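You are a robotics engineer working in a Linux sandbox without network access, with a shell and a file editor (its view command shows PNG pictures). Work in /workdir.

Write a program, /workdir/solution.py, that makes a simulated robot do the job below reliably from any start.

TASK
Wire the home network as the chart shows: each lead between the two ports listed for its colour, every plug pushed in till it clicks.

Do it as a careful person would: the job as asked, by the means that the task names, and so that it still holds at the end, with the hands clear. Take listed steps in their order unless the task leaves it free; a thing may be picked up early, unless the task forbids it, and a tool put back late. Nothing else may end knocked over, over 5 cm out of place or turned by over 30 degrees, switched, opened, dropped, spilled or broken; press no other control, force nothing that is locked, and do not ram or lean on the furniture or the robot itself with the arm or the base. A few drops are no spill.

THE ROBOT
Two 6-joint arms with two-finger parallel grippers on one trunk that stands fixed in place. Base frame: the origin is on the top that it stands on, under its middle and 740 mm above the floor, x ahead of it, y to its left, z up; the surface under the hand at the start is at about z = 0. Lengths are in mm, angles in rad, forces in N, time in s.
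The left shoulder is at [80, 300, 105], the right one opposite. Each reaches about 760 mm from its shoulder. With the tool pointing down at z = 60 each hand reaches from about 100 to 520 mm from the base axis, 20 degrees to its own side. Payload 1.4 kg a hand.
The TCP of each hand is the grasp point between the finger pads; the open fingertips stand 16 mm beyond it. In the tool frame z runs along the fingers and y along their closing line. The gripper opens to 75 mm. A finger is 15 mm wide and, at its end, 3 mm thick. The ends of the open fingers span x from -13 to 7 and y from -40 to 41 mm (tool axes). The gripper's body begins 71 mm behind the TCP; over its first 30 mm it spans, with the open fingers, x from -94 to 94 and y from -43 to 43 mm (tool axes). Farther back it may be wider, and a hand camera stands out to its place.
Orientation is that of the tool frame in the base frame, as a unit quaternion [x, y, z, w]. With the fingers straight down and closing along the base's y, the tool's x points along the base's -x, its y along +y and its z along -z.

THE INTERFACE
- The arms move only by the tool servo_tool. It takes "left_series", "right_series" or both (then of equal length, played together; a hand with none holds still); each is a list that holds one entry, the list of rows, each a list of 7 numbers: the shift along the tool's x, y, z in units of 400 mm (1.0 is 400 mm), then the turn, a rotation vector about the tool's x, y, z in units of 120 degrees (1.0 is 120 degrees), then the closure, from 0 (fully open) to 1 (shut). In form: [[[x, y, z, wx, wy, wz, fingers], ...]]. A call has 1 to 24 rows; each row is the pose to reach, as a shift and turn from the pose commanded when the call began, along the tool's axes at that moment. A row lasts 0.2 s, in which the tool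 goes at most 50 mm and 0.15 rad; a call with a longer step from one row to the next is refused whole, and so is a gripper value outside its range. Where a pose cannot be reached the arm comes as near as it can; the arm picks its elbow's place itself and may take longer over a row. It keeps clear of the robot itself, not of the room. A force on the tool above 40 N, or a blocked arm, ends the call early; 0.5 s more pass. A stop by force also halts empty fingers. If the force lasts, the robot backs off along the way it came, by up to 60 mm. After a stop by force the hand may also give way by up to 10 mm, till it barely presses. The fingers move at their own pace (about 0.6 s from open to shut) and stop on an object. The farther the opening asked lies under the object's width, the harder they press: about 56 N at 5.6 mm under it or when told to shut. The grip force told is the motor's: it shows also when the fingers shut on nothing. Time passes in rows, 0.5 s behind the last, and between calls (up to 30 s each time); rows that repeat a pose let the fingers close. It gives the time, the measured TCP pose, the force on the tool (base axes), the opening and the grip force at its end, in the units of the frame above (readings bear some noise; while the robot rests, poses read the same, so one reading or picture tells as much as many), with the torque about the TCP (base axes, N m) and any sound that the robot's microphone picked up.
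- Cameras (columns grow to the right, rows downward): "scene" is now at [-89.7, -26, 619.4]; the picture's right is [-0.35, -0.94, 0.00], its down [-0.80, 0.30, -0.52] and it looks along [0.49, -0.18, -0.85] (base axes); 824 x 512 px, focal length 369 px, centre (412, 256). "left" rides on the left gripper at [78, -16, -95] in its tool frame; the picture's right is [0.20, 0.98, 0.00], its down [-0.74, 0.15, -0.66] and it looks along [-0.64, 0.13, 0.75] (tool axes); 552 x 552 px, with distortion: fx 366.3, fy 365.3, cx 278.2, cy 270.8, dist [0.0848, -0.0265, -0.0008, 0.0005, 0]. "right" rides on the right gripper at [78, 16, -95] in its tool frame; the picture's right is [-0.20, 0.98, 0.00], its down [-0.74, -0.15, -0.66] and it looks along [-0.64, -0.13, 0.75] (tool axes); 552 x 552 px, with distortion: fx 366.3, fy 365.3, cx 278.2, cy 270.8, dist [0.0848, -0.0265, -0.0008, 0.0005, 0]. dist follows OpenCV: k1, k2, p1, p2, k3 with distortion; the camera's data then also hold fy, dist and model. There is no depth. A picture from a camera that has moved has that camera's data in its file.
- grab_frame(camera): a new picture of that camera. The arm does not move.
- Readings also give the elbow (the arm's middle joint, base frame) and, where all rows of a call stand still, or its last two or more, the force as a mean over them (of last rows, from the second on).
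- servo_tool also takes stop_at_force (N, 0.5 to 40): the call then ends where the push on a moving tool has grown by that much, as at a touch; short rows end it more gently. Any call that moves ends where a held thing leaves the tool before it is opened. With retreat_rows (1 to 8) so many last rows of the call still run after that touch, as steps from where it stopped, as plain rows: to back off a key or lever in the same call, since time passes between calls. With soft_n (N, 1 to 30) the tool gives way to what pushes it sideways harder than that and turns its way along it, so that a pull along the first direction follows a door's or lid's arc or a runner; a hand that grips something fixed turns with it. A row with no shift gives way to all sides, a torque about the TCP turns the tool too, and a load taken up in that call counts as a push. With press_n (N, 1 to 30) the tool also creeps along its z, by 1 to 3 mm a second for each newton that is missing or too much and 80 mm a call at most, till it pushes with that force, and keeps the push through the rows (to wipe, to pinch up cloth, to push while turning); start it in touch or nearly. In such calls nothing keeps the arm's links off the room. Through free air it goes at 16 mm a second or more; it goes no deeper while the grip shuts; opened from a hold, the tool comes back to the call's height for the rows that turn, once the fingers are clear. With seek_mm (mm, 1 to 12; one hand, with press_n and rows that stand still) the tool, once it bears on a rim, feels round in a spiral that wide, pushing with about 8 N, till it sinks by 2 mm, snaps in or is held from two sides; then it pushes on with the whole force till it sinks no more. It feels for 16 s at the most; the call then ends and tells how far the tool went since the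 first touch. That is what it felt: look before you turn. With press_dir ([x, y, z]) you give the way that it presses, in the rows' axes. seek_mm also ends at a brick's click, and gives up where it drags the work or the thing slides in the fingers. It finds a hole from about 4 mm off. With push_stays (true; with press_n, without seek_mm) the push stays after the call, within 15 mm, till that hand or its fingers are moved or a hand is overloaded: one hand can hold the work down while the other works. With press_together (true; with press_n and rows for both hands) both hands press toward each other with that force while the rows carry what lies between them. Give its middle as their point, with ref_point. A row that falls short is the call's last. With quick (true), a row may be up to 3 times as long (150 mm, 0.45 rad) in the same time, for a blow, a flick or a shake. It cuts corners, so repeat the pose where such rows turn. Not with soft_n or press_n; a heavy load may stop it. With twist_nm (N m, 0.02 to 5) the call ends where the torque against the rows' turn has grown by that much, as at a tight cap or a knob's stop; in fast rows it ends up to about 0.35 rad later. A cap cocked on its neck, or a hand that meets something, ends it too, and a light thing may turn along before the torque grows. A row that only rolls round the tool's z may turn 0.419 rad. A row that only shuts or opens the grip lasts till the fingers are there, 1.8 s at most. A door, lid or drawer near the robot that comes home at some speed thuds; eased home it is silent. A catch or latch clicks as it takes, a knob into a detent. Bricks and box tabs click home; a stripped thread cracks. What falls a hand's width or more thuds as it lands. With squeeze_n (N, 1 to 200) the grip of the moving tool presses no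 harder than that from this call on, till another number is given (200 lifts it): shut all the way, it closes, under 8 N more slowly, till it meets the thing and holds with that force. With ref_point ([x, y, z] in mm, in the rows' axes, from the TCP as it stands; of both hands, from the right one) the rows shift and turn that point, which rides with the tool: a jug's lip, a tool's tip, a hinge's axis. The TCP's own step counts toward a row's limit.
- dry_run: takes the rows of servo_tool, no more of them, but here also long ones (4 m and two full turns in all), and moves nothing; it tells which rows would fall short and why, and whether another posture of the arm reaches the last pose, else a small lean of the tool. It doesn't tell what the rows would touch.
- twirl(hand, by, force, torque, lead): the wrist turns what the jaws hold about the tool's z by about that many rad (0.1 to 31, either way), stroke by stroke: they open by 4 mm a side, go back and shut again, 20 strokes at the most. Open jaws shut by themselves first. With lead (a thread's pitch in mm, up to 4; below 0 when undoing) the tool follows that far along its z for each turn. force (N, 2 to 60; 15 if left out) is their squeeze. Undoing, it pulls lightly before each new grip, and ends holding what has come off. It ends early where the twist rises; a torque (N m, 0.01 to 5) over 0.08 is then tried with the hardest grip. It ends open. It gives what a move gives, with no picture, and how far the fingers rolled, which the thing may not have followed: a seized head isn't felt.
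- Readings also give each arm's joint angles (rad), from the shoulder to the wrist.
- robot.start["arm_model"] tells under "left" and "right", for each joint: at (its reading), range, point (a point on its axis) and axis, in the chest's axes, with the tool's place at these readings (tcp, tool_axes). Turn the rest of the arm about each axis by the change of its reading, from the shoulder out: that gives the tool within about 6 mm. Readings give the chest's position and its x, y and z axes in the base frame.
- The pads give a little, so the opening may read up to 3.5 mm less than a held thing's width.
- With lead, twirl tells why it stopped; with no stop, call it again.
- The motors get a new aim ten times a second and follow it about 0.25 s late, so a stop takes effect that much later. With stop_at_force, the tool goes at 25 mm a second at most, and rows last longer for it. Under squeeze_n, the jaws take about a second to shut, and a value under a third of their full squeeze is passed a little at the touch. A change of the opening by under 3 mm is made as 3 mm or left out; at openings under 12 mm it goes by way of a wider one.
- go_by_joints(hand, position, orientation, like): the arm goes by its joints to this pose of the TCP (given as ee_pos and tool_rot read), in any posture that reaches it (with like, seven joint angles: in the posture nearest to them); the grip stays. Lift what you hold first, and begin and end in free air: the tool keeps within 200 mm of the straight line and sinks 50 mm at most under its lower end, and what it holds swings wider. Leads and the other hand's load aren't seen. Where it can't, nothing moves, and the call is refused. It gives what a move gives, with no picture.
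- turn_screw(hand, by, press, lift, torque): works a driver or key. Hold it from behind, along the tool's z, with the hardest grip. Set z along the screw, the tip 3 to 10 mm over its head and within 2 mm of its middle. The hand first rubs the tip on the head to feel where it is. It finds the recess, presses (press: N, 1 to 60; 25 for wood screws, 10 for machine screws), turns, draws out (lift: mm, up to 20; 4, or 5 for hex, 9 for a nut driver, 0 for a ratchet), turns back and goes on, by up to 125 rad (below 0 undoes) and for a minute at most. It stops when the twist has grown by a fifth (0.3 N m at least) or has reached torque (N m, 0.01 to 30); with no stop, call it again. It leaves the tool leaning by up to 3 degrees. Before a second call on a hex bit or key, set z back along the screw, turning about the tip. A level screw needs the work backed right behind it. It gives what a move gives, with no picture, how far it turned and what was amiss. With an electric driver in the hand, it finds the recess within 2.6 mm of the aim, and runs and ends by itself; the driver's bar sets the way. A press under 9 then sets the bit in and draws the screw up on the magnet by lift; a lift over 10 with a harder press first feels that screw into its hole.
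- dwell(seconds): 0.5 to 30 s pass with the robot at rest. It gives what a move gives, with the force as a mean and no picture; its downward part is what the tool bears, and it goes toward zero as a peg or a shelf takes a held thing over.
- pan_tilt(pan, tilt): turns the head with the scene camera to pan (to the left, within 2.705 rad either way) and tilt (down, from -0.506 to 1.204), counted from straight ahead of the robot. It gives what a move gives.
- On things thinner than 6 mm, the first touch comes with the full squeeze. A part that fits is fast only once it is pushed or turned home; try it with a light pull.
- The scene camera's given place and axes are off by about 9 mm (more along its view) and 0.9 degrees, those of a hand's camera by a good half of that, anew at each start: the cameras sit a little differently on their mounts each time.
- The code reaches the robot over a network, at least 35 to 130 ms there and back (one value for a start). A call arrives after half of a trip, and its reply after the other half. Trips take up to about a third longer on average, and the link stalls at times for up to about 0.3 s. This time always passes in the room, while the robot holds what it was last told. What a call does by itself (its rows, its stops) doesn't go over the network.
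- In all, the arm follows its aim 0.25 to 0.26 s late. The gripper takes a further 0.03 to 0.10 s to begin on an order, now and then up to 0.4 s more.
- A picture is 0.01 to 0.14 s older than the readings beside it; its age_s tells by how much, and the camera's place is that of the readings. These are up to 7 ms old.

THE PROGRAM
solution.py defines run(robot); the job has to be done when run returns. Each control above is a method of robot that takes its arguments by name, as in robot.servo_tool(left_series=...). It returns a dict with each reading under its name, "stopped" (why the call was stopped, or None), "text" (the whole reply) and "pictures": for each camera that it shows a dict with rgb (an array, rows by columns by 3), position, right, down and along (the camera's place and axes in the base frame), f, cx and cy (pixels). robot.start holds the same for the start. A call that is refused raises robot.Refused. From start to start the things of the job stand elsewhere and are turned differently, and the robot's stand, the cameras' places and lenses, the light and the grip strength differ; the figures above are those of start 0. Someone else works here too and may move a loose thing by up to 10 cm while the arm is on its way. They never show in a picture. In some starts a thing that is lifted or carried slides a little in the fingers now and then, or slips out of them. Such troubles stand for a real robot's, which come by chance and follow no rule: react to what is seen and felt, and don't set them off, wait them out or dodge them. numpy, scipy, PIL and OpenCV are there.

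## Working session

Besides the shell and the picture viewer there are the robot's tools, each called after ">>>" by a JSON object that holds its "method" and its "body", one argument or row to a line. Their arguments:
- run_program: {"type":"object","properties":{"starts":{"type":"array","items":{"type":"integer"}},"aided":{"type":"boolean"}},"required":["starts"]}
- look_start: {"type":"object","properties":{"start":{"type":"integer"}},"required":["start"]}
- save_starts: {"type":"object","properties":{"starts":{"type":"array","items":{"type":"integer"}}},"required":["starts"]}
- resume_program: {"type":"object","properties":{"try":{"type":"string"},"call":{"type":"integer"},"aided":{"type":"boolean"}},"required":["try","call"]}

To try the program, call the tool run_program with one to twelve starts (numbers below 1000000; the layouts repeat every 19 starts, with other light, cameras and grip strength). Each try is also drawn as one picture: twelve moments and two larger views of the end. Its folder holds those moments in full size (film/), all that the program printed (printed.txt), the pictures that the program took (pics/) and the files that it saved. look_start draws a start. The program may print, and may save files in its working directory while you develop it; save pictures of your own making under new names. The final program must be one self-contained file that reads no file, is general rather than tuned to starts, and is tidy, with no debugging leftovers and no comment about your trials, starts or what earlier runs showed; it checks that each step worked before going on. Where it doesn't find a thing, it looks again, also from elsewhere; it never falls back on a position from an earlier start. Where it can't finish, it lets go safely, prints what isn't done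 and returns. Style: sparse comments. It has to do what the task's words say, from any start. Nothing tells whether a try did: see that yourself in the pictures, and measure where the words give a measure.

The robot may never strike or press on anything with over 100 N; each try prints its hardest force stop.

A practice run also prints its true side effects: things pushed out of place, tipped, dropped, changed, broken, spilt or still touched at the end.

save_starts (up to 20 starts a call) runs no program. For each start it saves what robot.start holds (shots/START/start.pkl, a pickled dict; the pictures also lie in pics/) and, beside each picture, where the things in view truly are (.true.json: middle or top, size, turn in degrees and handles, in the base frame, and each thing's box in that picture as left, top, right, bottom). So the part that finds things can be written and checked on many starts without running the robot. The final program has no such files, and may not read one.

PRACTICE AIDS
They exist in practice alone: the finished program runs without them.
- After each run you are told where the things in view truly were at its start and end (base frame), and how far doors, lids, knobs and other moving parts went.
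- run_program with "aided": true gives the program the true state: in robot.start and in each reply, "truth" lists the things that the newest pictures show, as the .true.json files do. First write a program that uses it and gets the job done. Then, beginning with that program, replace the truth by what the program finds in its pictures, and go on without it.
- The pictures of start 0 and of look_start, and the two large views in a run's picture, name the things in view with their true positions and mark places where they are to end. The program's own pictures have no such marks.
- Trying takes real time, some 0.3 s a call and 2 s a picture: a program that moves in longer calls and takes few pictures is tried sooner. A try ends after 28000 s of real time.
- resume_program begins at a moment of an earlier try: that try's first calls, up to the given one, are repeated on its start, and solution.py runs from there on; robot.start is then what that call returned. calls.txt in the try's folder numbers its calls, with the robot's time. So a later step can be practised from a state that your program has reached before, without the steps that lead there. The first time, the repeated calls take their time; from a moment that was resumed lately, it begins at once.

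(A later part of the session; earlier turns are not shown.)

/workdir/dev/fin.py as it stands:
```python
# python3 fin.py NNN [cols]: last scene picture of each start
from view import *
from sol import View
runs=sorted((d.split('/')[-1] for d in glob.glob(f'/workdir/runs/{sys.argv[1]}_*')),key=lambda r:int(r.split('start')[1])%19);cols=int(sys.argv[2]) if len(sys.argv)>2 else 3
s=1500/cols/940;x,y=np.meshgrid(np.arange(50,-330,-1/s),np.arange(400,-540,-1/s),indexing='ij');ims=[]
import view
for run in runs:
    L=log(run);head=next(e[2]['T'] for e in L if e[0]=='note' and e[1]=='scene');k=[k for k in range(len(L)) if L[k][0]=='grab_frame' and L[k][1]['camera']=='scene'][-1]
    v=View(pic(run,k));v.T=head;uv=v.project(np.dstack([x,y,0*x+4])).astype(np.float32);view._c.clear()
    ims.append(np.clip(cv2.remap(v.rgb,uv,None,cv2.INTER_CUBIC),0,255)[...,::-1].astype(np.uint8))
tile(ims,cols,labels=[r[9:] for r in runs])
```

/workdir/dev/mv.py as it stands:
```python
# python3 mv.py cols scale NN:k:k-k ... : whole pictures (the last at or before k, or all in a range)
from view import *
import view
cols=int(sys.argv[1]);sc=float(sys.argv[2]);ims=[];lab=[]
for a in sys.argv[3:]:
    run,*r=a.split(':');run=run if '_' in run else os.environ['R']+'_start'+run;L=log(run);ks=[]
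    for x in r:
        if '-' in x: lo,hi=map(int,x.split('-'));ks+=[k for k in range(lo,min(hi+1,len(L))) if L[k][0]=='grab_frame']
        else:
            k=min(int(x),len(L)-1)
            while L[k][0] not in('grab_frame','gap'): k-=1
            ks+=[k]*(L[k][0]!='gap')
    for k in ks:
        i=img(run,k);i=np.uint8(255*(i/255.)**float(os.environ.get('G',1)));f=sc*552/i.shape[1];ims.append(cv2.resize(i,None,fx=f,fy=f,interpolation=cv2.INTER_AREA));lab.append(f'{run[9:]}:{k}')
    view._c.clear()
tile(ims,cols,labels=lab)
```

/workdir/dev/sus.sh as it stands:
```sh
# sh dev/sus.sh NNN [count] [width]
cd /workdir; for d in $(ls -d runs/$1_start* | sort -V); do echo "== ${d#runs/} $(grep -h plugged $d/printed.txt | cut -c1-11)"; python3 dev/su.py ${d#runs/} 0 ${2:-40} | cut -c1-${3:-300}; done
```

>>> {"method": "run_program", "body": {
  "starts": [195,196,197,198,199,200,201,208,211,213,215,217]
}}

```text
start 195: the program ran to its end; ended at 1280 s after 782 calls; force stops 0; side effects: none; picture: runs/051_start195/film.png
truly, at the start (base frame, mm): red patch lead middle [254.0, 249.0, 3.0]; red plug middle [353.0, 246.0, 6.0], turned -104.0 degrees; red plug middle [342.0, 207.0, 6.0], turned -104.0 degrees; yellow patch lead middle [259.0, 318.0, 3.0]; yellow plug middle [352.0, 349.0, 6.0], turned -84.0 degrees; yellow plug middle [357.0, 309.0, 6.0], turned -84.0 degrees; green patch lead middle [223.0, -99.0, 3.0]; green plug middle [310.0, -27.0, 6.0], turned -61.0 degrees; green plug middle [330.0, -62.0, 6.0], turned -61.0 degrees; orange patch lead middle [241.0, 150.0, 3.0]; orange plug middle [352.0, 170.0, 6.0], turned -90.0 degrees; orange plug middle [352.0, 130.0, 6.0], turned -90.0 degrees; blue patch lead middle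 [249.0, 69.0, 3.0]; blue plug middle [360.0, 88.0, 6.0], turned -91.0 degrees; blue plug middle [360.0, 48.0, 6.0], turned -90.0 degrees; pink patch lead middle [191.0, -215.0, 3.0]
truly, at the end (base frame, mm): red patch lead middle [334.0, 294.0, 17.0]; red plug middle [428.0, 332.0, 28.0], turned -89.0 degrees; red plug middle [428.0, 258.0, 28.0], turned -90.0 degrees; yellow patch lead middle [334.0, 188.0, 17.0]; yellow plug middle [428.0, 222.0, 28.0], turned -90.0 degrees; yellow plug middle [428.0, 153.0, 28.0], turned -91.0 degrees; green patch lead middle [339.0, -34.0, 17.0]; green plug middle [428.0, 90.0, 28.0], turned -89.0 degrees; green plug middle [428.0, -158.0, 28.0], turned -92.0 degrees; orange patch lead middle [327.0, -35.0, 20.0]; orange plug middle [428.0, 60.0, 28.0], turned -90.0 degrees; orange plug middle [428.0, -128.0, 28.0], turned -91.0 degrees; blue patch lead middle [338.0, -96.0, 21.0]; blue plug middle [428.0, 28.0, 28.0], turned -88.0 degrees; blue plug middle [428.0, -220.0, 28.0], turned -92.0 degrees; pink patch lead middle [339.0, -128.0, 18.0]
plugged 18 cpu 112 clock 1251

start 196: the program ran to its end; ended at 1804 s after 1036 calls; force stops 0; side effects: none; picture: runs/051_start196/film.png
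truly, at the start (base frame, mm): red patch lead middle [304.0, 293.0, 3.0]; red plug middle [395.0, 330.0, 6.0], turned -80.0 degrees; red plug middle [402.0, 290.0, 6.0], turned -80.0 degrees; yellow patch lead middle [303.0, 430.0, 3.0]; yellow plug middle [400.0, 444.0, 6.0], turned -70.0 degrees; green patch lead middle [285.0, 83.0, 3.0]; green plug middle [398.0, 85.0, 6.0], turned -99.0 degrees; green plug middle [392.0, 46.0, 6.0], turned -99.0 degrees; orange patch lead middle [237.0, 211.0, 3.0]; orange plug middle [343.0, 250.0, 6.0], turned -80.0 degrees; orange plug middle [350.0, 211.0, 6.0], turned -80.0 degrees; blue patch lead middle [211.0, 142.0, 3.0]; blue plug middle [323.0, 152.0, 6.0], turned -93.0 degrees; blue plug middle [320.0, 113.0, 6.0], turned -99.0 degrees; pink patch lead middle [266.0, -83.0, 3.0]; pink plug middle [378.0, -89.0, 6.0], turned -103.0 degrees
truly, at the end (base frame, mm): red patch lead middle [333.0, 394.0, 17.0]; red plug middle [427.0, 432.0, 28.0], turned -89.0 degrees; red plug middle [428.0, 358.0, 28.0], turned -90.0 degrees; yellow patch lead middle [333.0, 287.0, 17.0]; yellow plug middle [428.0, 322.0, 28.0], turned -90.0 degrees; yellow plug middle [428.0, 252.0, 29.0], turned -90.0 degrees; green patch lead middle [368.0, 68.0, 22.0]; green plug middle [428.0, 190.0, 28.0], turned -88.0 degrees; green plug middle [428.0, -58.0, 28.0], turned -92.0 degrees; orange patch lead middle [328.0, 65.0, 19.0]; orange plug middle [428.0, 159.0, 29.0], turned -90.0 degrees; orange plug middle [428.0, -27.0, 28.0], turned -92.0 degrees; blue patch lead middle [338.0, 11.0, 20.0]; blue plug middle [427.0, 128.0, 28.0], turned -88.0 degrees; blue plug middle [428.0, -120.0, 28.0], turned -92.0 degrees; pink patch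 lead middle [338.0, -28.0, 18.0]
plugged 18 cpu 138 clock 1775

start 197: the program ran to its end; ended at 1621 s after 956 calls; force stops 0; side effects: none; picture: runs/051_start197/film.png
truly, at the start (base frame, mm): red patch lead middle [264.0, 202.0, 4.0]; red plug middle [358.0, 229.0, 6.0], turned -86.0 degrees; red plug middle [361.0, 189.0, 6.0], turned -87.0 degrees; yellow patch lead middle [237.0, 330.0, 3.0]; yellow plug middle [335.0, 326.0, 6.0], turned -104.0 degrees; yellow plug middle [325.0, 287.0, 6.0], turned -104.0 degrees; green patch lead middle [230.0, -28.0, 3.0]; green plug middle [343.0, -24.0, 6.0], turned -98.0 degrees; green plug middle [337.0, -64.0, 6.0], turned -98.0 degrees; orange patch lead middle [213.0, 171.0, 4.0]; orange plug middle [312.0, 122.0, 7.0], turned -128.0 degrees; orange plug middle [303.0, 103.0, 6.0], turned -118.0 degrees; blue patch lead middle [297.0, 76.0, 3.0]; blue plug middle [408.0, 101.0, 6.0], turned -110.0 degrees; blue plug middle [394.0, 64.0, 6.0], turned -110.0 degrees; pink patch lead middle [239.0, -202.0, 3.0]
truly, at the end (base frame, mm): red patch lead middle [335.0, 294.0, 16.0]; red plug middle [428.0, 333.0, 28.0], turned -92.0 degrees; red plug middle [428.0, 258.0, 28.0], turned -90.0 degrees; yellow patch lead middle [334.0, 188.0, 16.0]; yellow plug middle [428.0, 222.0, 28.0], turned -91.0 degrees; yellow plug middle [428.0, 153.0, 28.0], turned -91.0 degrees; green patch lead middle [347.0, -19.0, 18.0]; green plug middle [428.0, 90.0, 28.0], turned -90.0 degrees; green plug middle [428.0, -158.0, 28.0], turned -92.0 degrees; orange patch lead middle [338.0, -5.0, 28.0]; orange plug middle [428.0, 60.0, 28.0], turned -92.0 degrees; orange plug middle [428.0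, -127.0, 28.0], turned -92.0 degrees; blue patch lead middle [344.0, -104.0, 20.0]; blue plug middle [428.0, 28.0, 28.0], turned -89.0 degrees; blue plug middle [428.0, -220.0, 28.0], turned -92.0 degrees; pink patch lead middle [358.0, -129.0, 24.0]
plugged 18 cpu 128 clock 1595

start 198: the program ran to its end; ended at 1370 s after 823 calls; force stops 0; side effects: none; picture: runs/051_start198/film.png
truly, at the start (base frame, mm): red patch lead middle [339.0, 275.0, 3.0]; red plug middle [435.0, 295.0, 6.0], turned -90.0 degrees; red plug middle [435.0, 255.0, 6.0], turned -90.0 degrees; yellow patch lead middle [366.0, 334.0, 3.0]; yellow plug middle [456.0, 373.0, 6.0], turned -79.0 degrees; yellow plug middle [464.0, 334.0, 6.0], turned -79.0 degrees; green patch lead middle [274.0, 51.0, 6.0]; green plug middle [378.0, 14.0, 6.0], turned -121.0 degrees; green plug middle [362.0, -23.0, 6.0], turned -121.0 degrees; orange patch lead middle [299.0, 117.0, 15.0]; orange plug middle [386.0, 187.0, 8.0], turned -141.0 degrees; orange plug middle [400.0, 161.0, 7.0], turned -154.0 degrees; blue patch lead middle [352.0, 104.0, 3.0]; blue plug middle [461.0, 76.0, 6.0], turned -114.0 degrees; blue plug middle [444.0, 40.0, 6.0], turned -114.0 degrees; pink patch lead middle [335.0, -270.0, 5.0]
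truly, at the end (base frame, mm): red patch lead middle [384.0, 345.0, 18.0]; red plug middle [478.0, 382.0, 28.0], turned -89.0 degrees; red plug middle [478.0, 308.0, 29.0], turned -91.0 degrees; yellow patch lead middle [383.0, 237.0, 17.0]; yellow plug middle [477.0, 272.0, 28.0], turned -90.0 degrees; yellow plug middle [478.0, 203.0, 29.0], turned -90.0 degrees; green patch lead middle [401.0, 6.0, 19.0]; green plug middle [478.0, 140.0, 28.0], turned -88.0 degrees; green plug middle [478.0, -108.0, 28.0], turned -92.0 degrees; orange patch lead middle [392.0, 13.0, 24.0]; orange plug middle [478.0, 109.0, 28.0], turned -90.0 degrees; orange plug middle [478.0, -77.0, 28.0], turned -92.0 degrees; blue patch lead middle [391.0, -49.0, 21.0]; blue plug middle [478.0, 78.0, 28.0], turned -88.0 degrees; blue plug middle [478.0, -170.0, 28.0], turned -92.0 degrees; pink patch lead middle [390.0, -78.0, 17.0]
plugged 18 cpu 118 clock 1340

start 199: the program ran to its end; ended at 1410 s after 815 calls; force stops 0; side effects: none; picture: runs/051_start199/film.png
truly, at the start (base frame, mm): red patch lead middle [285.0, 262.0, 3.0]; red plug middle [380.0, 238.0, 6.0], turned -116.0 degrees; red plug middle [363.0, 202.0, 6.0], turned -116.0 degrees; yellow patch lead middle [326.0, 379.0, 5.0]; yellow plug middle [408.0, 343.0, 6.0], turned -126.0 degrees; yellow plug middle [385.0, 311.0, 6.0], turned -126.0 degrees; green patch lead middle [302.0, -23.0, 3.0]; green plug middle [414.0, -13.0, 6.0], turned -95.0 degrees; green plug middle [411.0, -52.0, 6.0], turned -95.0 degrees; orange patch lead middle [276.0, 167.0, 3.0]; orange plug middle [386.0, 139.0, 6.0], turned -115.0 degrees; orange plug middle [369.0, 102.0, 6.0], turned -115.0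 degrees; blue patch lead middle [301.0, 46.0, 3.0]; blue plug middle [412.0, 63.0, 6.0], turned -92.0 degrees; blue plug middle [411.0, 23.0, 6.0], turned -92.0 degrees; pink patch lead middle [290.0, -250.0, 4.0]
truly, at the end (base frame, mm): red patch lead middle [334.0, 295.0, 16.0]; red plug middle [428.0, 332.0, 28.0], turned -89.0 degrees; red plug middle [428.0, 258.0, 28.0], turned -91.0 degrees; yellow patch lead middle [340.0, 189.0, 20.0]; yellow plug middle [428.0, 222.0, 28.0], turned -90.0 degrees; yellow plug middle [428.0, 152.0, 28.0], turned -90.0 degrees; green patch lead middle [339.0, -34.0, 17.0]; green plug middle [428.0, 90.0, 28.0], turned -88.0 degrees; green plug middle [428.0, -158.0, 28.0], turned -92.0 degrees; orange patch lead middle [327.0, -34.0, 20.0]; orange plug middle [428.0, 60.0, 29.0], turned -90.0 degrees; orange plug middle [428.0, -128.0, 28.0], turned -91.0 degrees; blue patch lead middle [338.0, -96.0, 21.0]; blue plug middle [428.0, 28.0, 28.0], turned -88.0 degrees; blue plug middle [428.0, -220.0, 28.0], turned -92.0 degrees; pink patch lead middle [345.0, -119.0, 20.0]
plugged 18 cpu 129 clock 1380

start 200: the program ran to its end; ended at 1696 s after 982 calls; force stops 0; side effects: none; picture: runs/051_start200/film.png
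truly, at the start (base frame, mm): red patch lead middle [315.0, 219.0, 3.0]; red plug middle [410.0, 241.0, 6.0], turned -89.0 degrees; red plug middle [411.0, 201.0, 6.0], turned -89.0 degrees; yellow patch lead middle [310.0, 297.0, 3.0]; yellow plug middle [393.0, 349.0, 6.0], turned -70.0 degrees; yellow plug middle [407.0, 312.0, 6.0], turned -70.0 degrees; green patch lead middle [218.0, -48.0, 3.0]; green plug middle [328.0, -26.0, 6.0], turned -89.0 degrees; green plug middle [329.0, -66.0, 6.0], turned -89.0 degrees; orange patch lead middle [250.0, 75.0, 3.0]; orange plug middle [339.0, 145.0, 6.0], turned -62.0 degrees; orange plug middle [358.0, 110.0, 6.0], turned -62.0 degrees; blue patch lead middle [301.0, -44.0, 9.0]; blue plug middle [375.0, 40.0, 6.0], turned -54.0 degrees; blue plug middle [399.0, 7.0, 6.0], turned -54.0 degrees; pink patch lead middle [301.0, -284.0, 7.0]
truly, at the end (base frame, mm): red patch lead middle [334.0, 295.0, 18.0]; red plug middle [428.0, 332.0, 28.0], turned -90.0 degrees; red plug middle [428.0, 258.0, 29.0], turned -91.0 degrees; yellow patch lead middle [334.0, 188.0, 17.0]; yellow plug middle [428.0, 222.0, 28.0], turned -90.0 degrees; yellow plug middle [428.0, 153.0, 29.0], turned -91.0 degrees; green patch lead middle [368.0, -46.0, 25.0]; green plug middle [428.0, 90.0, 28.0], turned -88.0 degrees; green plug middle [428.0, -159.0, 28.0], turned -90.0 degrees; orange patch lead middle [327.0, -39.0, 26.0]; orange plug middle [428.0, 59.0, 29.0], turned -90.0 degrees; orange plug middle [428.0, -128.0, 29.0], turned -89.0 degrees; blue patch lead middle [357.0, -91.0, 27.0]; blue plug middle [428.0, 28.0, 28.0], turned -89.0 degrees; blue plug middle [428.0, -220.0, 28.0], turned -92.0 degrees; pink patch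 lead middle [344.0, -138.0, 17.0]
plugged 18 cpu 152 clock 1678

start 201: the program ran to its end; ended at 2140 s after 1241 calls; force stops 0; side effects: none; picture: runs/051_start201/film.png
truly, at the start (base frame, mm): red patch lead middle [300.0, 281.0, 3.0]; red plug middle [398.0, 278.0, 6.0], turned -104.0 degrees; red plug middle [388.0, 239.0, 6.0], turned -103.0 degrees; yellow patch lead middle [233.0, 302.0, 5.0]; yellow plug middle [315.0, 362.0, 6.0], turned -64.0 degrees; yellow plug middle [330.0, 309.0, 8.0], turned -71.0 degrees; green patch lead middle [256.0, -13.0, 4.0]; green plug middle [358.0, 35.0, 7.0], turned -75.0 degrees; green plug middle [369.0, -4.0, 6.0], turned -75.0 degrees; orange patch lead middle [298.0, 184.0, 3.0]; orange plug middle [411.0, 189.0, 6.0], turned -98.0 degrees; orange plug middle [405.0, 149.0, 6.0], turned -98.0 degrees; blue patch lead middle [350.0, 29.0, 3.0]; blue plug middle [453.0, 75.0, 6.0], turned -76.0 degrees; blue plug middle [463.0, 36.0, 6.0], turned -76.0 degrees; pink patch lead middle [315.0, -207.0, 3.0]
truly, at the end (base frame, mm): red patch lead middle [384.0, 345.0, 17.0]; red plug middle [478.0, 382.0, 28.0], turned -90.0 degrees; red plug middle [478.0, 308.0, 29.0], turned -91.0 degrees; yellow patch lead middle [384.0, 237.0, 17.0]; yellow plug middle [478.0, 272.0, 28.0], turned -90.0 degrees; yellow plug middle [478.0, 203.0, 28.0], turned -90.0 degrees; green patch lead middle [438.0, 39.0, 33.0]; green plug middle [478.0, 140.0, 28.0], turned -88.0 degrees; green plug middle [478.0, -108.0, 28.0], turned -92.0 degrees; orange patch lead middle [377.0, 17.0, 16.0]; orange plug middle [478.0, 109.0, 28.0], turned -90.0 degrees; orange plug middle [478.0, -77.0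, 28.0], turned -92.0 degrees; blue patch lead middle [415.0, -62.0, 25.0]; blue plug middle [478.0, -171.0, 28.0], turned -89.0 degrees; blue plug middle [478.0, 78.0, 28.0], turned -89.0 degrees; pink patch lead middle [391.0, -73.0, 17.0]
plugged 18 cpu 162 clock 2112

start 208: the program ran to its end; ended at 2334 s after 1329 calls; force stops 0; side effects: none; picture: runs/051_start208/film.png
truly, at the start (base frame, mm): red patch lead middle [253.0, 301.0, 3.0]; red plug middle [346.0, 270.0, 6.0], turned -121.0 degrees; red plug middle [325.0, 235.0, 6.0], turned -121.0 degrees; yellow patch lead middle [365.0, 295.0, 3.0]; yellow plug middle [451.0, 308.0, 6.0], turned -75.0 degrees; yellow plug middle [462.0, 269.0, 6.0], turned -75.0 degrees; green patch lead middle [311.0, 14.0, 3.0]; green plug middle [421.0, 41.0, 6.0], turned -87.0 degrees; green plug middle [423.0, 1.0, 6.0], turned -87.0 degrees; orange patch lead middle [327.0, 133.0, 4.0]; orange plug middle [420.0, 207.0, 6.0], turned -59.0 degrees; orange plug middle [430.0, 163.0, 6.0], turned -58.0 degrees; blue patch lead middle [279.0, 102.0, 3.0]; blue plug middle [393.0, 116.0, 6.0], turned -92.0 degrees; blue plug middle [385.0, 60.0, 6.0], turned -101.0 degrees; pink patch lead middle [272.0, -173.0, 3.0]
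truly, at the end (base frame, mm): red patch lead middle [400.0, 307.0, 28.0]; red plug middle [478.0, 381.0, 28.0], turned -88.0 degrees; red plug middle [478.0, 308.0, 28.0], turned -89.0 degrees; yellow patch lead middle [400.0, 257.0, 21.0]; yellow plug middle [478.0, 203.0, 28.0], turned -92.0 degrees; yellow plug middle [478.0, 271.0, 28.0], turned -88.0 degrees; green patch lead middle [389.0, 15.0, 16.0]; green plug middle [478.0, 140.0, 28.0], turned -88.0 degrees; green plug middle [478.0, -108.0, 28.0], turned -92.0 degrees; orange patch lead middle [447.0, 35.0, 28.0]; orange plug middle [478.0, 110.0, 28.0], turned -91.0 degrees; orange plug middle [478.0, -78.0, 28.0], turned -91.0 degrees; blue patch lead middle [387.0, -45.0, 19.0]; blue plug middle [478.0, 78.0, 28.0], turned -88.0 degrees; blue plug middle [478.0, -170.0, 28.0], turned -92.0 degrees; pink patch lead middle [407.0, -77.0, 25.0]
plugged 18 cpu 161 clock 2305

start 211: the program ran to its end; ended at 2019 s after 1184 calls; force stops 2, the hardest at 40 N; side effects: none; picture: runs/051_start211/film.png
truly, at the start (base frame, mm): red patch lead middle [260.0, 237.0, 5.0]; red plug middle [348.0, 284.0, 6.0], turned -73.0 degrees; red plug middle [357.0, 244.0, 6.0], turned -74.0 degrees; yellow patch lead middle [190.0, 345.0, 3.0]; yellow plug middle [288.0, 353.0, 6.0], turned -97.0 degrees; yellow plug middle [283.0, 313.0, 6.0], turned -97.0 degrees; green patch lead middle [214.0, 1.0, 3.0]; green plug middle [323.0, 31.0, 6.0], turned -86.0 degrees; green plug middle [325.0, -15.0, 6.0], turned -87.0 degrees; orange patch lead middle [246.0, 184.0, 5.0]; orange plug middle [356.0, 201.0, 6.0], turned -92.0 degrees; orange plug middle [358.0, 160.0, 6.0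], turned -91.0 degrees; blue patch lead middle [290.0, 38.0, 4.0]; blue plug middle [408.0, 34.0, 6.0], turned -100.0 degrees; blue plug middle [387.0, -11.0, 6.0], turned -102.0 degrees; pink patch lead middle [200.0, -230.0, 3.0]
truly, at the end (base frame, mm): red patch lead middle [336.0, 346.0, 14.0]; red plug middle [428.0, 383.0, 28.0], turned -91.0 degrees; red plug middle [428.0, 308.0, 28.0], turned -90.0 degrees; yellow patch lead middle [334.0, 237.0, 16.0]; yellow plug middle [428.0, 272.0, 28.0], turned -90.0 degrees; yellow plug middle [428.0, 202.0, 28.0], turned -90.0 degrees; green patch lead middle [339.0, 15.0, 15.0]; green plug middle [428.0, 140.0, 27.0], turned -88.0 degrees; green plug middle [428.0, -108.0, 28.0], turned -92.0 degrees; orange patch lead middle [336.0, 37.0, 24.0]; orange plug middle [428.0, 110.0, 28.0], turned -92.0 degrees; orange plug middle [428.0, -77.0, 28.0], turned -92.0 degrees; blue patch lead middle [362.0, -45.0, 30.0]; blue plug middle [428.0, -170.0, 28.0], turned -92.0 degrees; blue plug middle [428.0, 78.0, 28.0], turned -88.0 degrees; pink patch lead middle [339.0, -77.0, 18.0]
plugged 18 cpu 142 clock 1991

start 213: the program ran to its end; ended at 2230 s after 1226 calls; force stops 0; side effects: none; picture: runs/051_start213/film.png
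truly, at the start (base frame, mm): red patch lead middle [186.0, 360.0, 3.0]; red plug middle [283.0, 345.0, 6.0], turned -111.0 degrees; red plug middle [269.0, 308.0, 6.0], turned -111.0 degrees; yellow patch lead middle [278.0, 477.0, 5.0]; yellow plug middle [363.0, 444.0, 6.0], turned -123.0 degrees; yellow plug middle [341.0, 411.0, 6.0], turned -123.0 degrees; green patch lead middle [182.0, 17.0, 3.0]; green plug middle [274.0, 82.0, 6.0], turned -65.0 degrees; green plug middle [291.0, 46.0, 6.0], turned -65.0 degrees; orange patch lead middle [237.0, 214.0, 3.0]; orange plug middle [344.0, 250.0, 6.0], turned -82.0 degrees; orange plug middle [350.0, 211.0, 6.0], turned -82.0 degrees; blue patch lead middle [231.0, 145.0, 3.0]; blue plug middle [339.0, 175.0, 6.0], turned -85.0 degrees; blue plug middle [343.0, 135.0, 6.0], turned -85.0 degrees; pink patch lead middle [242.0, -160.0, 3.0]
truly, at the end (base frame, mm): red patch lead middle [284.0, 395.0, 16.0]; red plug middle [378.0, 432.0, 28.0], turned -89.0 degrees; red plug middle [378.0, 358.0, 28.0], turned -91.0 degrees; yellow patch lead middle [289.0, 289.0, 17.0]; yellow plug middle [378.0, 322.0, 28.0], turned -89.0 degrees; yellow plug middle [378.0, 252.0, 28.0], turned -90.0 degrees; green patch lead middle [289.0, 66.0, 16.0]; green plug middle [378.0, 190.0, 28.0], turned -88.0 degrees; green plug middle [378.0, -58.0, 28.0], turned -92.0 degrees; orange patch lead middle [278.0, 61.0, 19.0]; orange plug middle [378.0, 159.0, 28.0], turned -89.0 degrees; orange plug middle [378.0, -28.0, 28.0], turned -92.0 degrees; blue patch lead middle [289.0, 3.0, 21.0]; blue plug middle [378.0, 128.0, 28.0], turned -89.0 degrees; blue plug middle [378.0, -121.0, 28.0], turned -91.0 degrees; pink patch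 lead middle [291.0, -25.0, 21.0]
plugged 18 cpu 174 clock 2199

start 215: the program ran to its end; ended at 1559 s after 937 calls; force stops 0; side effects: none; picture: runs/051_start215/film.png
truly, at the start (base frame, mm): red patch lead middle [304.0, 293.0, 3.0]; red plug middle [395.0, 330.0, 6.0], turned -80.0 degrees; red plug middle [402.0, 290.0, 6.0], turned -80.0 degrees; yellow patch lead middle [303.0, 430.0, 3.0]; yellow plug middle [400.0, 444.0, 6.0], turned -70.0 degrees; green patch lead middle [285.0, 83.0, 3.0]; green plug middle [398.0, 85.0, 6.0], turned -99.0 degrees; green plug middle [392.0, 46.0, 6.0], turned -99.0 degrees; orange patch lead middle [237.0, 211.0, 3.0]; orange plug middle [343.0, 250.0, 6.0], turned -80.0 degrees; orange plug middle [350.0, 211.0, 6.0], turned -80.0 degrees; blue patch lead middle [211.0, 142.0, 3.0]; blue plug middle [323.0, 152.0, 6.0], turned -93.0 degrees; blue plug middle [320.0, 113.0, 6.0], turned -99.0 degrees; pink patch lead middle [266.0, -83.0, 3.0]; pink plug middle [378.0, -89.0, 6.0], turned -103.0 degrees
truly, at the end (base frame, mm): red patch lead middle [334.0, 394.0, 16.0]; red plug middle [428.0, 432.0, 28.0], turned -89.0 degrees; red plug middle [428.0, 358.0, 28.0], turned -91.0 degrees; yellow patch lead middle [334.0, 287.0, 17.0]; yellow plug middle [428.0, 322.0, 28.0], turned -90.0 degrees; yellow plug middle [428.0, 252.0, 28.0], turned -90.0 degrees; green patch lead middle [340.0, 66.0, 16.0]; green plug middle [428.0, 190.0, 28.0], turned -88.0 degrees; green plug middle [428.0, -58.0, 28.0], turned -92.0 degrees; orange patch lead middle [327.0, 66.0, 19.0]; orange plug middle [428.0, 159.0, 28.0], turned -90.0 degrees; orange plug middle [428.0, -27.0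, 28.0], turned -92.0 degrees; blue patch lead middle [339.0, 4.0, 21.0]; blue plug middle [428.0, 128.0, 28.0], turned -89.0 degrees; blue plug middle [428.0, -120.0, 28.0], turned -92.0 degrees; pink patch lead middle [354.0, -28.0, 24.0]
plugged 18 cpu 149 clock 1529

start 217: the program ran to its end; ended at 1339 s after 792 calls; force stops 0; side effects: none; picture: runs/051_start217/film.png
truly, at the start (base frame, mm): red patch lead middle [339.0, 275.0, 3.0]; red plug middle [435.0, 295.0, 6.0], turned -90.0 degrees; red plug middle [435.0, 255.0, 6.0], turned -90.0 degrees; yellow patch lead middle [366.0, 334.0, 3.0]; yellow plug middle [456.0, 373.0, 6.0], turned -79.0 degrees; yellow plug middle [464.0, 334.0, 6.0], turned -79.0 degrees; green patch lead middle [274.0, 51.0, 6.0]; green plug middle [378.0, 14.0, 6.0], turned -121.0 degrees; green plug middle [362.0, -23.0, 6.0], turned -121.0 degrees; orange patch lead middle [299.0, 117.0, 15.0]; orange plug middle [386.0, 187.0, 8.0], turned -141.0 degrees; orange plug middle [400.0, 161.0, 7.0], turned -154.0 degrees; blue patch lead middle [352.0, 104.0, 3.0]; blue plug middle [461.0, 76.0, 6.0], turned -114.0 degrees; blue plug middle [444.0, 40.0, 6.0], turned -114.0 degrees; pink patch lead middle [335.0, -270.0, 5.0]
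truly, at the end (base frame, mm): red patch lead middle [384.0, 344.0, 16.0]; red plug middle [478.0, 382.0, 28.0], turned -89.0 degrees; red plug middle [478.0, 308.0, 28.0], turned -90.0 degrees; yellow patch lead middle [384.0, 237.0, 17.0]; yellow plug middle [478.0, 272.0, 28.0], turned -90.0 degrees; yellow plug middle [478.0, 202.0, 28.0], turned -90.0 degrees; green patch lead middle [397.0, 9.0, 19.0]; green plug middle [478.0, 140.0, 28.0], turned -88.0 degrees; green plug middle [478.0, -108.0, 28.0], turned -92.0 degrees; orange patch lead middle [391.0, 15.0, 24.0]; orange plug middle [478.0, 109.0, 28.0], turned -90.0 degrees; orange plug middle [478.0, -78.0, 28.0], turned -91.0 degrees; blue patch lead middle [390.0, -47.0, 20.0]; blue plug middle [478.0, 78.0, 28.0], turned -89.0 degrees; blue plug middle [478.0, -170.0, 28.0], turned -92.0 degrees; pink patch lead middle [389.0, -78.0, 18.0]
plugged 18 cpu 116 clock 1308
```

```bash
cd /workdir; sh dev/sus.sh 051 2>&1 | cut -c1-210 | grep -E "==|!!|STOP|heard"; grep -H -E "heard|BUG|mend" runs/051_*/trace.txt | cut -c15-140; grep -H shortfall runs/051_*/trace.txt | awk '$(NF-1)=="inf" || $(NF-1)+0>2.8' | cut -c15-120; for f in runs/05[01]_*/trace.txt; do grep -c " snap" $f; done | tr '\n' ' '; cd dev; python fin.py 051 3
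```

```text
== 051_start195 plugged 18 
== 051_start196 plugged 18 
1299 blue L <-177 -39 6|84 -1> light h-25 w13.8 LEAN<-168 -64 6|40 0> BEAR13.8 held<28 1 10|-0 -10> > sw5,,,.,...,, push !!push_home:slipped short:sw5=inf
1392 blue L <-14 -24 4|37 4> !!fingers:no room for fing
1409 blue R <-14 -24 4|37 4> !!fingers:no room for fing
1592 orange L <-93 46 6|64 -2> w13.8 > sw4,,.,..., !!plug_in:is not in its po lay<-172 36 6|55 0> short:sw4=inf
== 051_start197 plugged 18 
952 black R <-7 -370 3|17 1> L L w15.5@9 > baUSB,,., STOP., !!lodged:slipped MEND baUSB push*
1601 red L <-27 -13 2|-47 6> !!fingers:no room for fing
1618 red L <-27 -13 2|-47 6> h22 !!fingers:no room for fing
== 051_start198 plugged 18 
995 blue R <-198 -50 7|85 -1> at6 shallow w13.7@5 > sw5,, !!plug_in:missed its port lay<-232 -48 6|100 0> short:sw5=inf
== 051_start199 plugged 18 
== 051_start200 plugged 18 
423 green R <-181 -75 8|-14 -1> at6 shallow l0.2 w13.9@5 STUDY l1.2 l0.5 !!turn_over:is held too near lay<-196 -108 6|0 0>
810 green FETCH  w3.9 lay<-92 -16 6|55 0> STOP
888 green R <17 -204 22|-27 -12> !!fingers:no room for fing
907 green R <17 -204 22|-27 -12> h22 !!fingers:no room for fing
1115 pink R <-27 -276 5|-39 -3> !!fingers:no room for fing
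1132 pink R <-27 -276 5|-39 -3> h22 !!fingers:no room for fing
1335 teal R <-74 -326 5|-58 -4> room-0.8 STOP !!pick:arm was stopped
== 051_start201 plugged 18 
501 green L <-173 -24 2|65 -2> h-22 at-1 COV w14.2 !!plug_end:slipped lay<-92 -16 6|55 0>
1119 blue R <-37 77 6|75 -5> !!fingers:no room for fing
1139 blue L <-37 77 6|75 -5> h-22 !!fingers:no room for fing
1359 blue R <-167 -213 2|-90 5> h22 at6 shallow w13.9@4 LEAN<-168 -264 6|-55 0> BEAR13.9 held<24 -0 8|0 -6> STATION<-185 -55 110|90 -30> SPIN00 w10.7 w13.7 STUDY l2.7 l3.1 > paD,,,.,,.,,.,,.,,,.,, !!plug_in:mis
1499 blue R <-188 -212 6|-61 -3> h22 w11.8 l0.2 STATION<-185 -30 110|90 -30> SPIN01 w10.9 w13.5 STUDY l0.9 l1.2 > paD,,,,,,,,, !!plug_in:missed its port lay<-176 -256 6|-55 0> short:paD=inf
1804 orange L <-70 37 4|55 -3> room-1.2 COV L w13.8 > sw4,,,,.,..., !!plug_in:is not in its po lay<-172 36 6|55 0> short:sw4=inf
1890 orange L <-127 16 3|71 -2> h-22 at6 shallow l0.8 w3.1@6 w5.5 !!pick:grip missed
== 051_start208 plugged 18 
601 pink R <-199 -192 4|-114 2> light h40 at12 l0.7 w13.7 LEAN<-144 -268 6|-70 0> BEAR13.6 held<19 -1 5|0 -1> !!turn_over:is held too near lay<-144 -268 6|-70 0>
1138 blue L <-121 -7 7|57 -2> room-0.8 COV L L L l0.3 w13.5@11 !!pick:grip missed
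1185 blue R <-122 -8 12|59 -6> at5 room-0.8 l0.6 w0.2@14 w0.6@14 w0.0@14 w0.0@14 !!pick:grip missed
1372 orange R <-129 35 7|72 -1> room-0.8 L L L w0.5@14 w13.5@12 STOP !!plug_end:slipped
1440 orange R <-130 47 7|79 -1> room-0.8 L L L w0.0@14 w0.4@13 w0.0@13 w0.4@13 !!pick:grip missed
1666 orange L <-154 101 2|95 5> h-22 at12 l0.9 w13.8 STUDY l3.0 l3.0 !!turn_over:is held too near lay<-44 152 6|40 0>
1945 red L <-128 165 4|-36 -3> at6 shallow COV w17.4@4 BEAR17.5 w13.7@14 STOP !!pick:grip missed
2096 yellow L <-91 171 7|-68 -3> at5 room-0.8 COV L L L l0.9 w0.0@12 w0.5@11 w0.0@12 w0.0@12 !!pick:grip missed
2267 yellow L <-196 154 8|-117 4> h22 at12 w12.0 l0.7 STATION<-150 120 110|-76 -30> SPIN01 w7.0 STOP w13.6 STUDY !!study:arm was stopped lay<-188 0 6|-100 0>
== 051_start211 plugged 18 
763 black R <-27 -359 3|9 1> w15.6 > baUSB,,.,,.,,.,,.,,,.,,.,, !!plug_in:missed its port lay<-108 -384 4|0 0> short:baUSB=inf
862 black R <-110 -385 3|-3 1> w15.6 > baUSB,,,.,,,.,,.,,.,,.,,., !!plug_in:missed its port STOP lay<-60 -460 4|-1 0> short:baUSB=inf
1063 black R <-96 -358 3|89 -0> w15.6 STATION<-115 -305 110|76 -30> SPIN00 w11.0 w15.2 STUDY > seUSB,,.,,.,,.,,.,,.,,.,,.,,., !!plug_in:missed its port lay<-188 -292 4|100 0> short:seUSB=inf
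1388 blue R <-204 -115 6|115 -0> at6 shallow w16.0@3 BEAR13.7 > sw5 !!plug_in:has shifted betw lay<-232 -48 6|100 0> short:sw5=inf
1558 orange L <-59 98 8|58 -1> shallow w17.9@5 BEAR17.5 w16.0@9 BEAR16.0 w17.5@9 STOP BEAR13.3 !!pick:grip missed
== 051_start213 plugged 18 
595 pink R <-38 -283 5|-53 -2> !!fingers:no room for fing
612 pink L <-38 -283 5|-53 -2> !!fingers:no room for fing
620 pink FETCH <-38 -283 5|-53 -2> w4.2@8 STOP !!fetch:slipped
648 pink R <-36 -274 5|-53 -2> h22 !!fingers:no room for fing
658 pink L <-36 -274 5|-53 -2> h22 !!fingers:no room for fing
666 pink FETCH <-36 -274 5|-53 -2> w6.5@5 w7.0@5 w6.7 !!pinch:grip missed, or 
702 pink L <-38 -271 5|-55 -2> h-22 !!fingers:no room for fing
758 pink R <-35 -254 6|-51 -1> light !!fingers:no room for fing
775 pink L <-35 -254 6|-51 -1> light !!fingers:no room for fing
931 pink L <-114 -328 6|-101 0> h-22 at12 w11.8 l0.7 STATION<-115 -255 110|-103 -30> SPIN01 w0.0 w16.7 !!spin:other hand misse lay<-184 -268 6|-85 0>
1008 pink L <-184 -272 6|-131 -1> w16.0 BEAR16.0 w11.2@8 STATION<-150 -255 110|-103 -30> SPIN01 w11.2 w13.7 STUDY l2.2 l0.5 > paE !!plug_in:has shifted betw lay<-204 -256 6|-85 0> short:paE=inf
1411 black R <-99 -293 4|33 1> at12 w15.6 !!turn_over:is held too near lay<-100 -384 4|0 0>
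1818 orange L <-17 70 7|7 -1> !!fingers:no room for fing
1826 orange L <-17 70 7|7 -1> h22 !!fingers:no room for fing
== 051_start215 plugged 18 
991 pink L <-145 -275 16|-2 -5> at12 w14.0@5 w13.8@11 !!turn_over:is held too near lay<-152 -304 6|0 0>
== 051_start217 plugged 18 
983 blue R <-205 -52 7|86 -1> at6 shallow w13.4@4 > sw5,,,.,,*, STOP
197/trace.txt:1007  815   mend backup USB black
200/trace.txt:2133 1601   mend panel B green
201/trace.txt: 965  776      play -> True heard thud
195/trace.txt:1495 1251   shortfall teal server LAN -> 3.04 k=1491
196/trace.txt:1384 1071   shortfall blue switch 5 -> inf k=1372
196/trace.txt:1651 1365   shortfall orange switch 4 -> inf k=1642
198/trace.txt:1041  899   shortfall blue switch 5 -> inf k=1037
200/trace.txt:2115 1601   shortfall green panel B -> 4.36 k=2108
200/trace.txt:2121 1601   shortfall green panel B -> 4.34 k=2117
200/trace.txt:2127 1601   shortfall green panel B -> 6.62 k=2123
200/trace.txt:2133 1601   shortfall green panel B -> 4.12 k=2129
201/trace.txt:1488 1328   shortfall blue panel D -> inf k=1484
201/trace.txt:1611 1465   shortfall blue panel D -> inf k=1607
201/trace.txt:1879 1759   shortfall orange switch 4 -> inf k=1875
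211/trace.txt: 848  671   shortfall black backup USB -> inf k=844
211/trace.txt: 952  776   shortfall black backup USB -> inf k=946
211/trace.txt:1193 1068   shortfall black server USB -> inf k=1189
211/trace.txt:1432 1319   shortfall blue switch 5 -> inf k=1426
213/trace.txt:1106  949   shortfall pink panel E -> inf k=1101
18 18 18 18 18 18 18 18 18 18 18 18 18 18 18 18 18 18 18 18 18 18 18 18 
```

View /workdir/v/m.png

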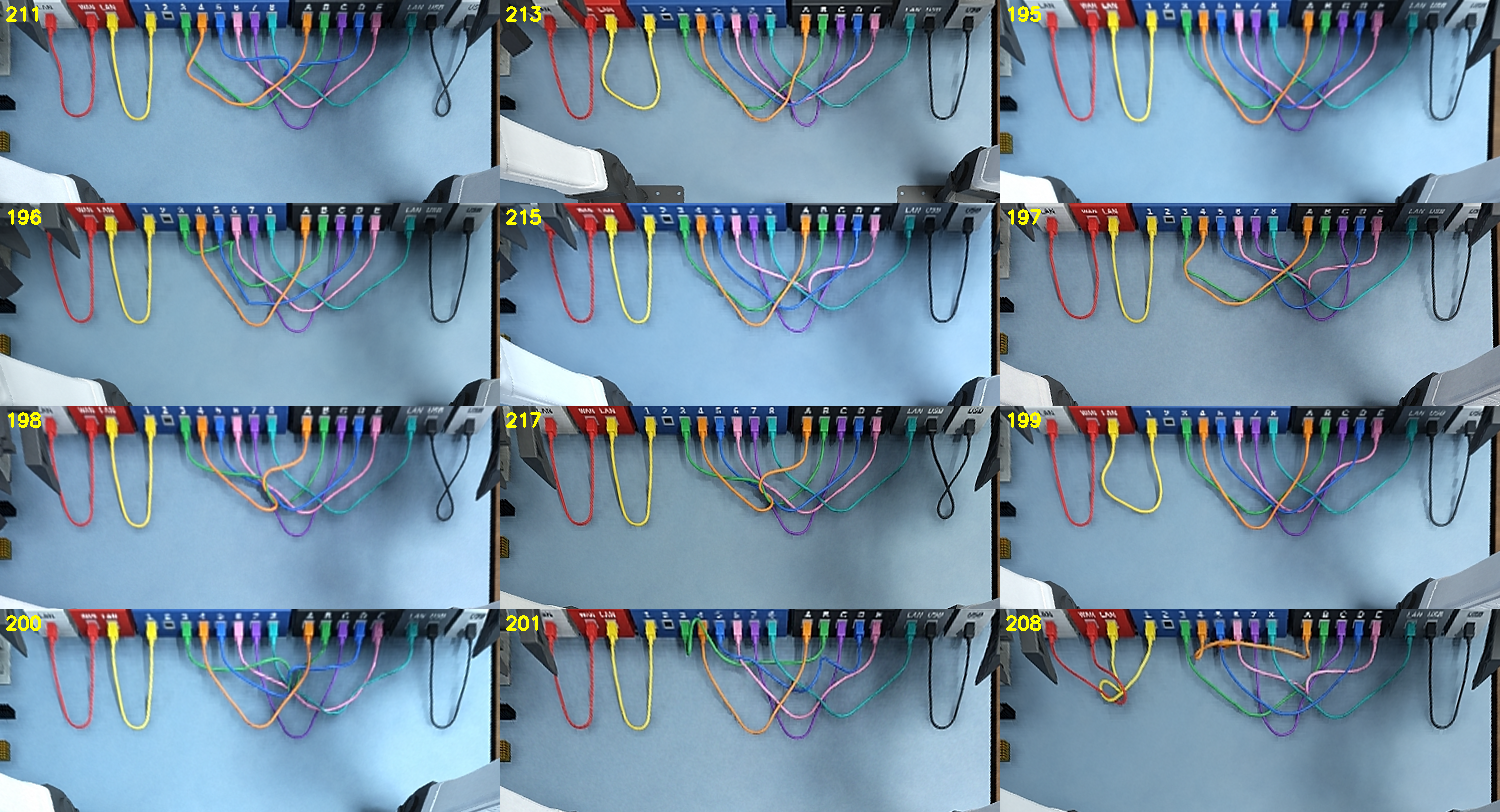

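```bash
cd /workdir && grep -H STOP runs/051_*/trace.txt | cut -c15-170; awk '$1>=800 && $1<=960' runs/051_start200/trace.txt | cut -c1-150; awk '$1>=2133 && $1<=2160' runs/051_start200/trace.txt | cut -c1-150; awk '$1>=925 && $1<=985' runs/051_start201/trace.txt | cut -c1-150; cd dev; R=051 python mv.py 4 0.67 200:809 200:835 200:895 200:2108 200:2117 201:930 201:972 201:1010
```

```text
197/trace.txt: 993  811     play -> False STOP stopped in row 17 (right hand): the held thing left the tool; the commanded pose is now the measured one
200/trace.txt: 831  387     play -> False STOP stopped in row 4 (right hand): the held thing left the tool; the commanded pose is now the measured one
200/trace.txt:1346  888    play -> False STOP stopped in row 3 (right hand): the held thing left the tool; the commanded pose is now the measured one
208/trace.txt:1416 1278   play -> False STOP stopped in row 4 (right hand): the held thing left the tool; the commanded pose is now the measured one
208/trace.txt:1963 1740     play -> False STOP stopped in row 3 (left hand): the held thing left the tool; the commanded pose is now the measured one
208/trace.txt:2318 2134       play -> False STOP stopped in row 1 (right hand): the held thing left the tool; the commanded pose is now the measured one
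211/trace.txt: 940  770   play -> False STOP stopped in row 9 (right hand): the force on the tool passed its limit at 40 N (the readings are from after the 
211/trace.txt:1584 1487     play -> False STOP stopped in row 5 (left hand): the force on the tool passed its limit at 40 N (the readings are from after the
213/trace.txt: 636  484     play -> False STOP stopped in row 11 (right hand): the held thing left the tool; the commanded pose is now the measured one
217/trace.txt:1035  933    play -> False STOP stopped in row 13 (right hand): the arm was blocked (hand on something outside); the commanded pose is now the
 810  326   locate -> () 
 810  326   fetch green None None
 812  326     cord black -> . 348 [-134.50 -335.15] [-129.44 -338.37]
 813  326    overview  -> None k=812
 813  326    cord green -> . 414 [-28.00 -204.20] [-7.80 -211.88]
 813  326    pinch R green -0.16 110.00
 816  326     cord_shift green -> [0.00 0.00 -0.00] 
 821  369     shut R 8 -> None w 3.9 z 2.5
 823  371     shut R 20 -> None w 3.6 z 2.5
 825  374     align R -> None 
 826  378    lay R <-92.0 -16.0 6.0 | 55 0 0>
 827  379      align R -> None 
 829  383      align R -> None 
 831  387     play -> False STOP stopped in row 4 (right hand): the held thing left the tool; the commanded pose is now the measured one
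 831  387  plug_end green 1
 831  387   locate green
 832  387      align R -> None 
 834  387     cord black -> . 342 [-138.09 -336.60] [-132.31 -338.18]
 835  387    overview  -> None k=834
 835  387    cord green -> . 414 [-28.00 -202.20] [-10.86 -207.07]
 868  387     cord black -> . 378 [-177.35 -332.12] [-200.25 -326.99]
 869  387    overview  -> None k=868
 869  387    cord green -> . 414 [-28.00 -202.20] [-9.36 -205.73]
 888  387   locate -> (<16.7 -203.5 21.8 | -27 -12 0>) 
 888  387   pick R green <16.7 -203.5 21.8 | -27 -12 0> (0.52,0.00) False
 890  414      align R -> None 
 904  414    fingers MISHAP no room for the fingers
 904  414   pick MISHAP no room for the fingers
 904  414   move_plug green <16.7 -203.5 21.8 | -27 -12 0> None
 906  414     cord black -> . 384 [-138.42 -337.15] [-144.42 -337.26]
 907  414    overview  -> None k=906
 907  414    pick R green <16.7 -203.5 21.8 | -27 -12 0> (0.52,0.38) False
 921  414     fingers MISHAP no room for the fingers
 921  414    pick MISHAP no room for the fingers
 921  414    fetch green <16.7 -203.5 21.8 | -27 -12 0> None ()
 923  414      cord black -> . 348 [-140.59 -337.65] [-134.61 -338.11]
 924  414     overview  -> None k=923
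 924  414     cord green -> . 414 [-28.00 -200.20] [-10.56 -208.49]
 924  414     pinch R green -0.24 140.00
 927  414      cord_shift green -> [-0.73 -2.91 0.00] 
 932  444      shut R 8 -> None w 2.7 z -1.2
 934  447      shut R 20 -> None w 2.2 z -1.1
 936  454     lay R <-76.0 0.0 6.0 | 55 0 0>
 939  459  plug_end green 2
 939  459   locate green
 941  459     cord black -> . 348 [-136.56 -335.74] [-130.87 -337.63]
 942  459    overview  -> None k=941
 942  459    cord green -> . 402 [-28.00 -206.20] [-92.03 -29.82]
 954  459   locate -> (<-93.2 -14.6 0.2 | 61 6 -1>) 
 954  459   move_plug green <-93.2 -14.6 0.2 | 61 6 -1> None
 954  459    pick R green <-93.2 -14.6 0.2 | 61 6 -1> (0.52,-0.38) False
 959  459     fingers -> (3,False,-4.25,25.30,-1.18) 
2133 1601   shortfall green panel B -> 4.12 k=2129
2133 1601   mend panel B green
2134 1619    push_home R panel B green 0.77
2141 1628     shut R 20 -> None w 13.3 z 20.6
2144 1633     rock R panel B 24 11.00 3 3 -> True -412.0
2145 1638     rock R panel B 30 11.00 3 7 -> True -453.0
2146 1642     rock R panel B 30 11.00 3 11 -> True -467.0
2147 1646     rock R panel B 30 11.00 3 0 -> True -427.0
2148 1648    push_home R panel B green 0.84
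2155 1656     shut R 20 -> None w 13.4 z 18.6
2158 1661     rock R panel B 24 11.00 3 3 -> True -386.0
2159 1666     rock R panel B 30 11.00 3 7 -> True -451.0
2160 1670     rock R panel B 30 11.00 3 11 -> True -465.0
 930  721   locate -> (<-199.5 -264.0 -0.9 | 103 2 1>) 
 930  721   pick R black <-199.5 -264.0 -0.9 | 103 2 1> (0.52,0.00) True
 936  721    fingers -> (6,True,0.00,26.80,5.46) COVERED
 940  721    latch_up -> 0.33 
 942  740    shut R 4 -> None w 15.6 z 5.0
 944  742    shut R 20 -> None w 15.1 z 5.0
 948  742    refit R -> (<-200.7 -263.7 5.4 | 103 0 -0>,0.25) held <22.5 -0.5 0.1 | 0 -0 -0>
 948  742    latch_up -> 0.42 
 950  746   turn_over R False
 951  746    station R L -> <-150.0 -305.0 110.0 | 76 -30 0> 
 959  746    spin L R <-2.0 6.0 7.0 | 0 0 0> 0 -0.00
 962  769      align L -> None 
 965  776      play -> True heard thud
 966  777     shut L 20 -> None w 0.0 z 108.3
 970  783     shut L 20 -> None w 10.9 z 107.7
 972  786     take_back R <-150.2 -313.5 103.5 | 76 -30 0>
 975  792      shut R 20 -> None w 15.1 z 85.1
 975  792     take_back -> None held <27.7 0.0 5.5 | 0 -0 0>
 977  794    study
 982  794     refit R -> (<-149.2 -299.3 112.7 | 77 -12 -0>,0.63) held <35.2 0.7 6.2 | 1 -2 0>
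 982  794     latch_up -> 0.58 
```

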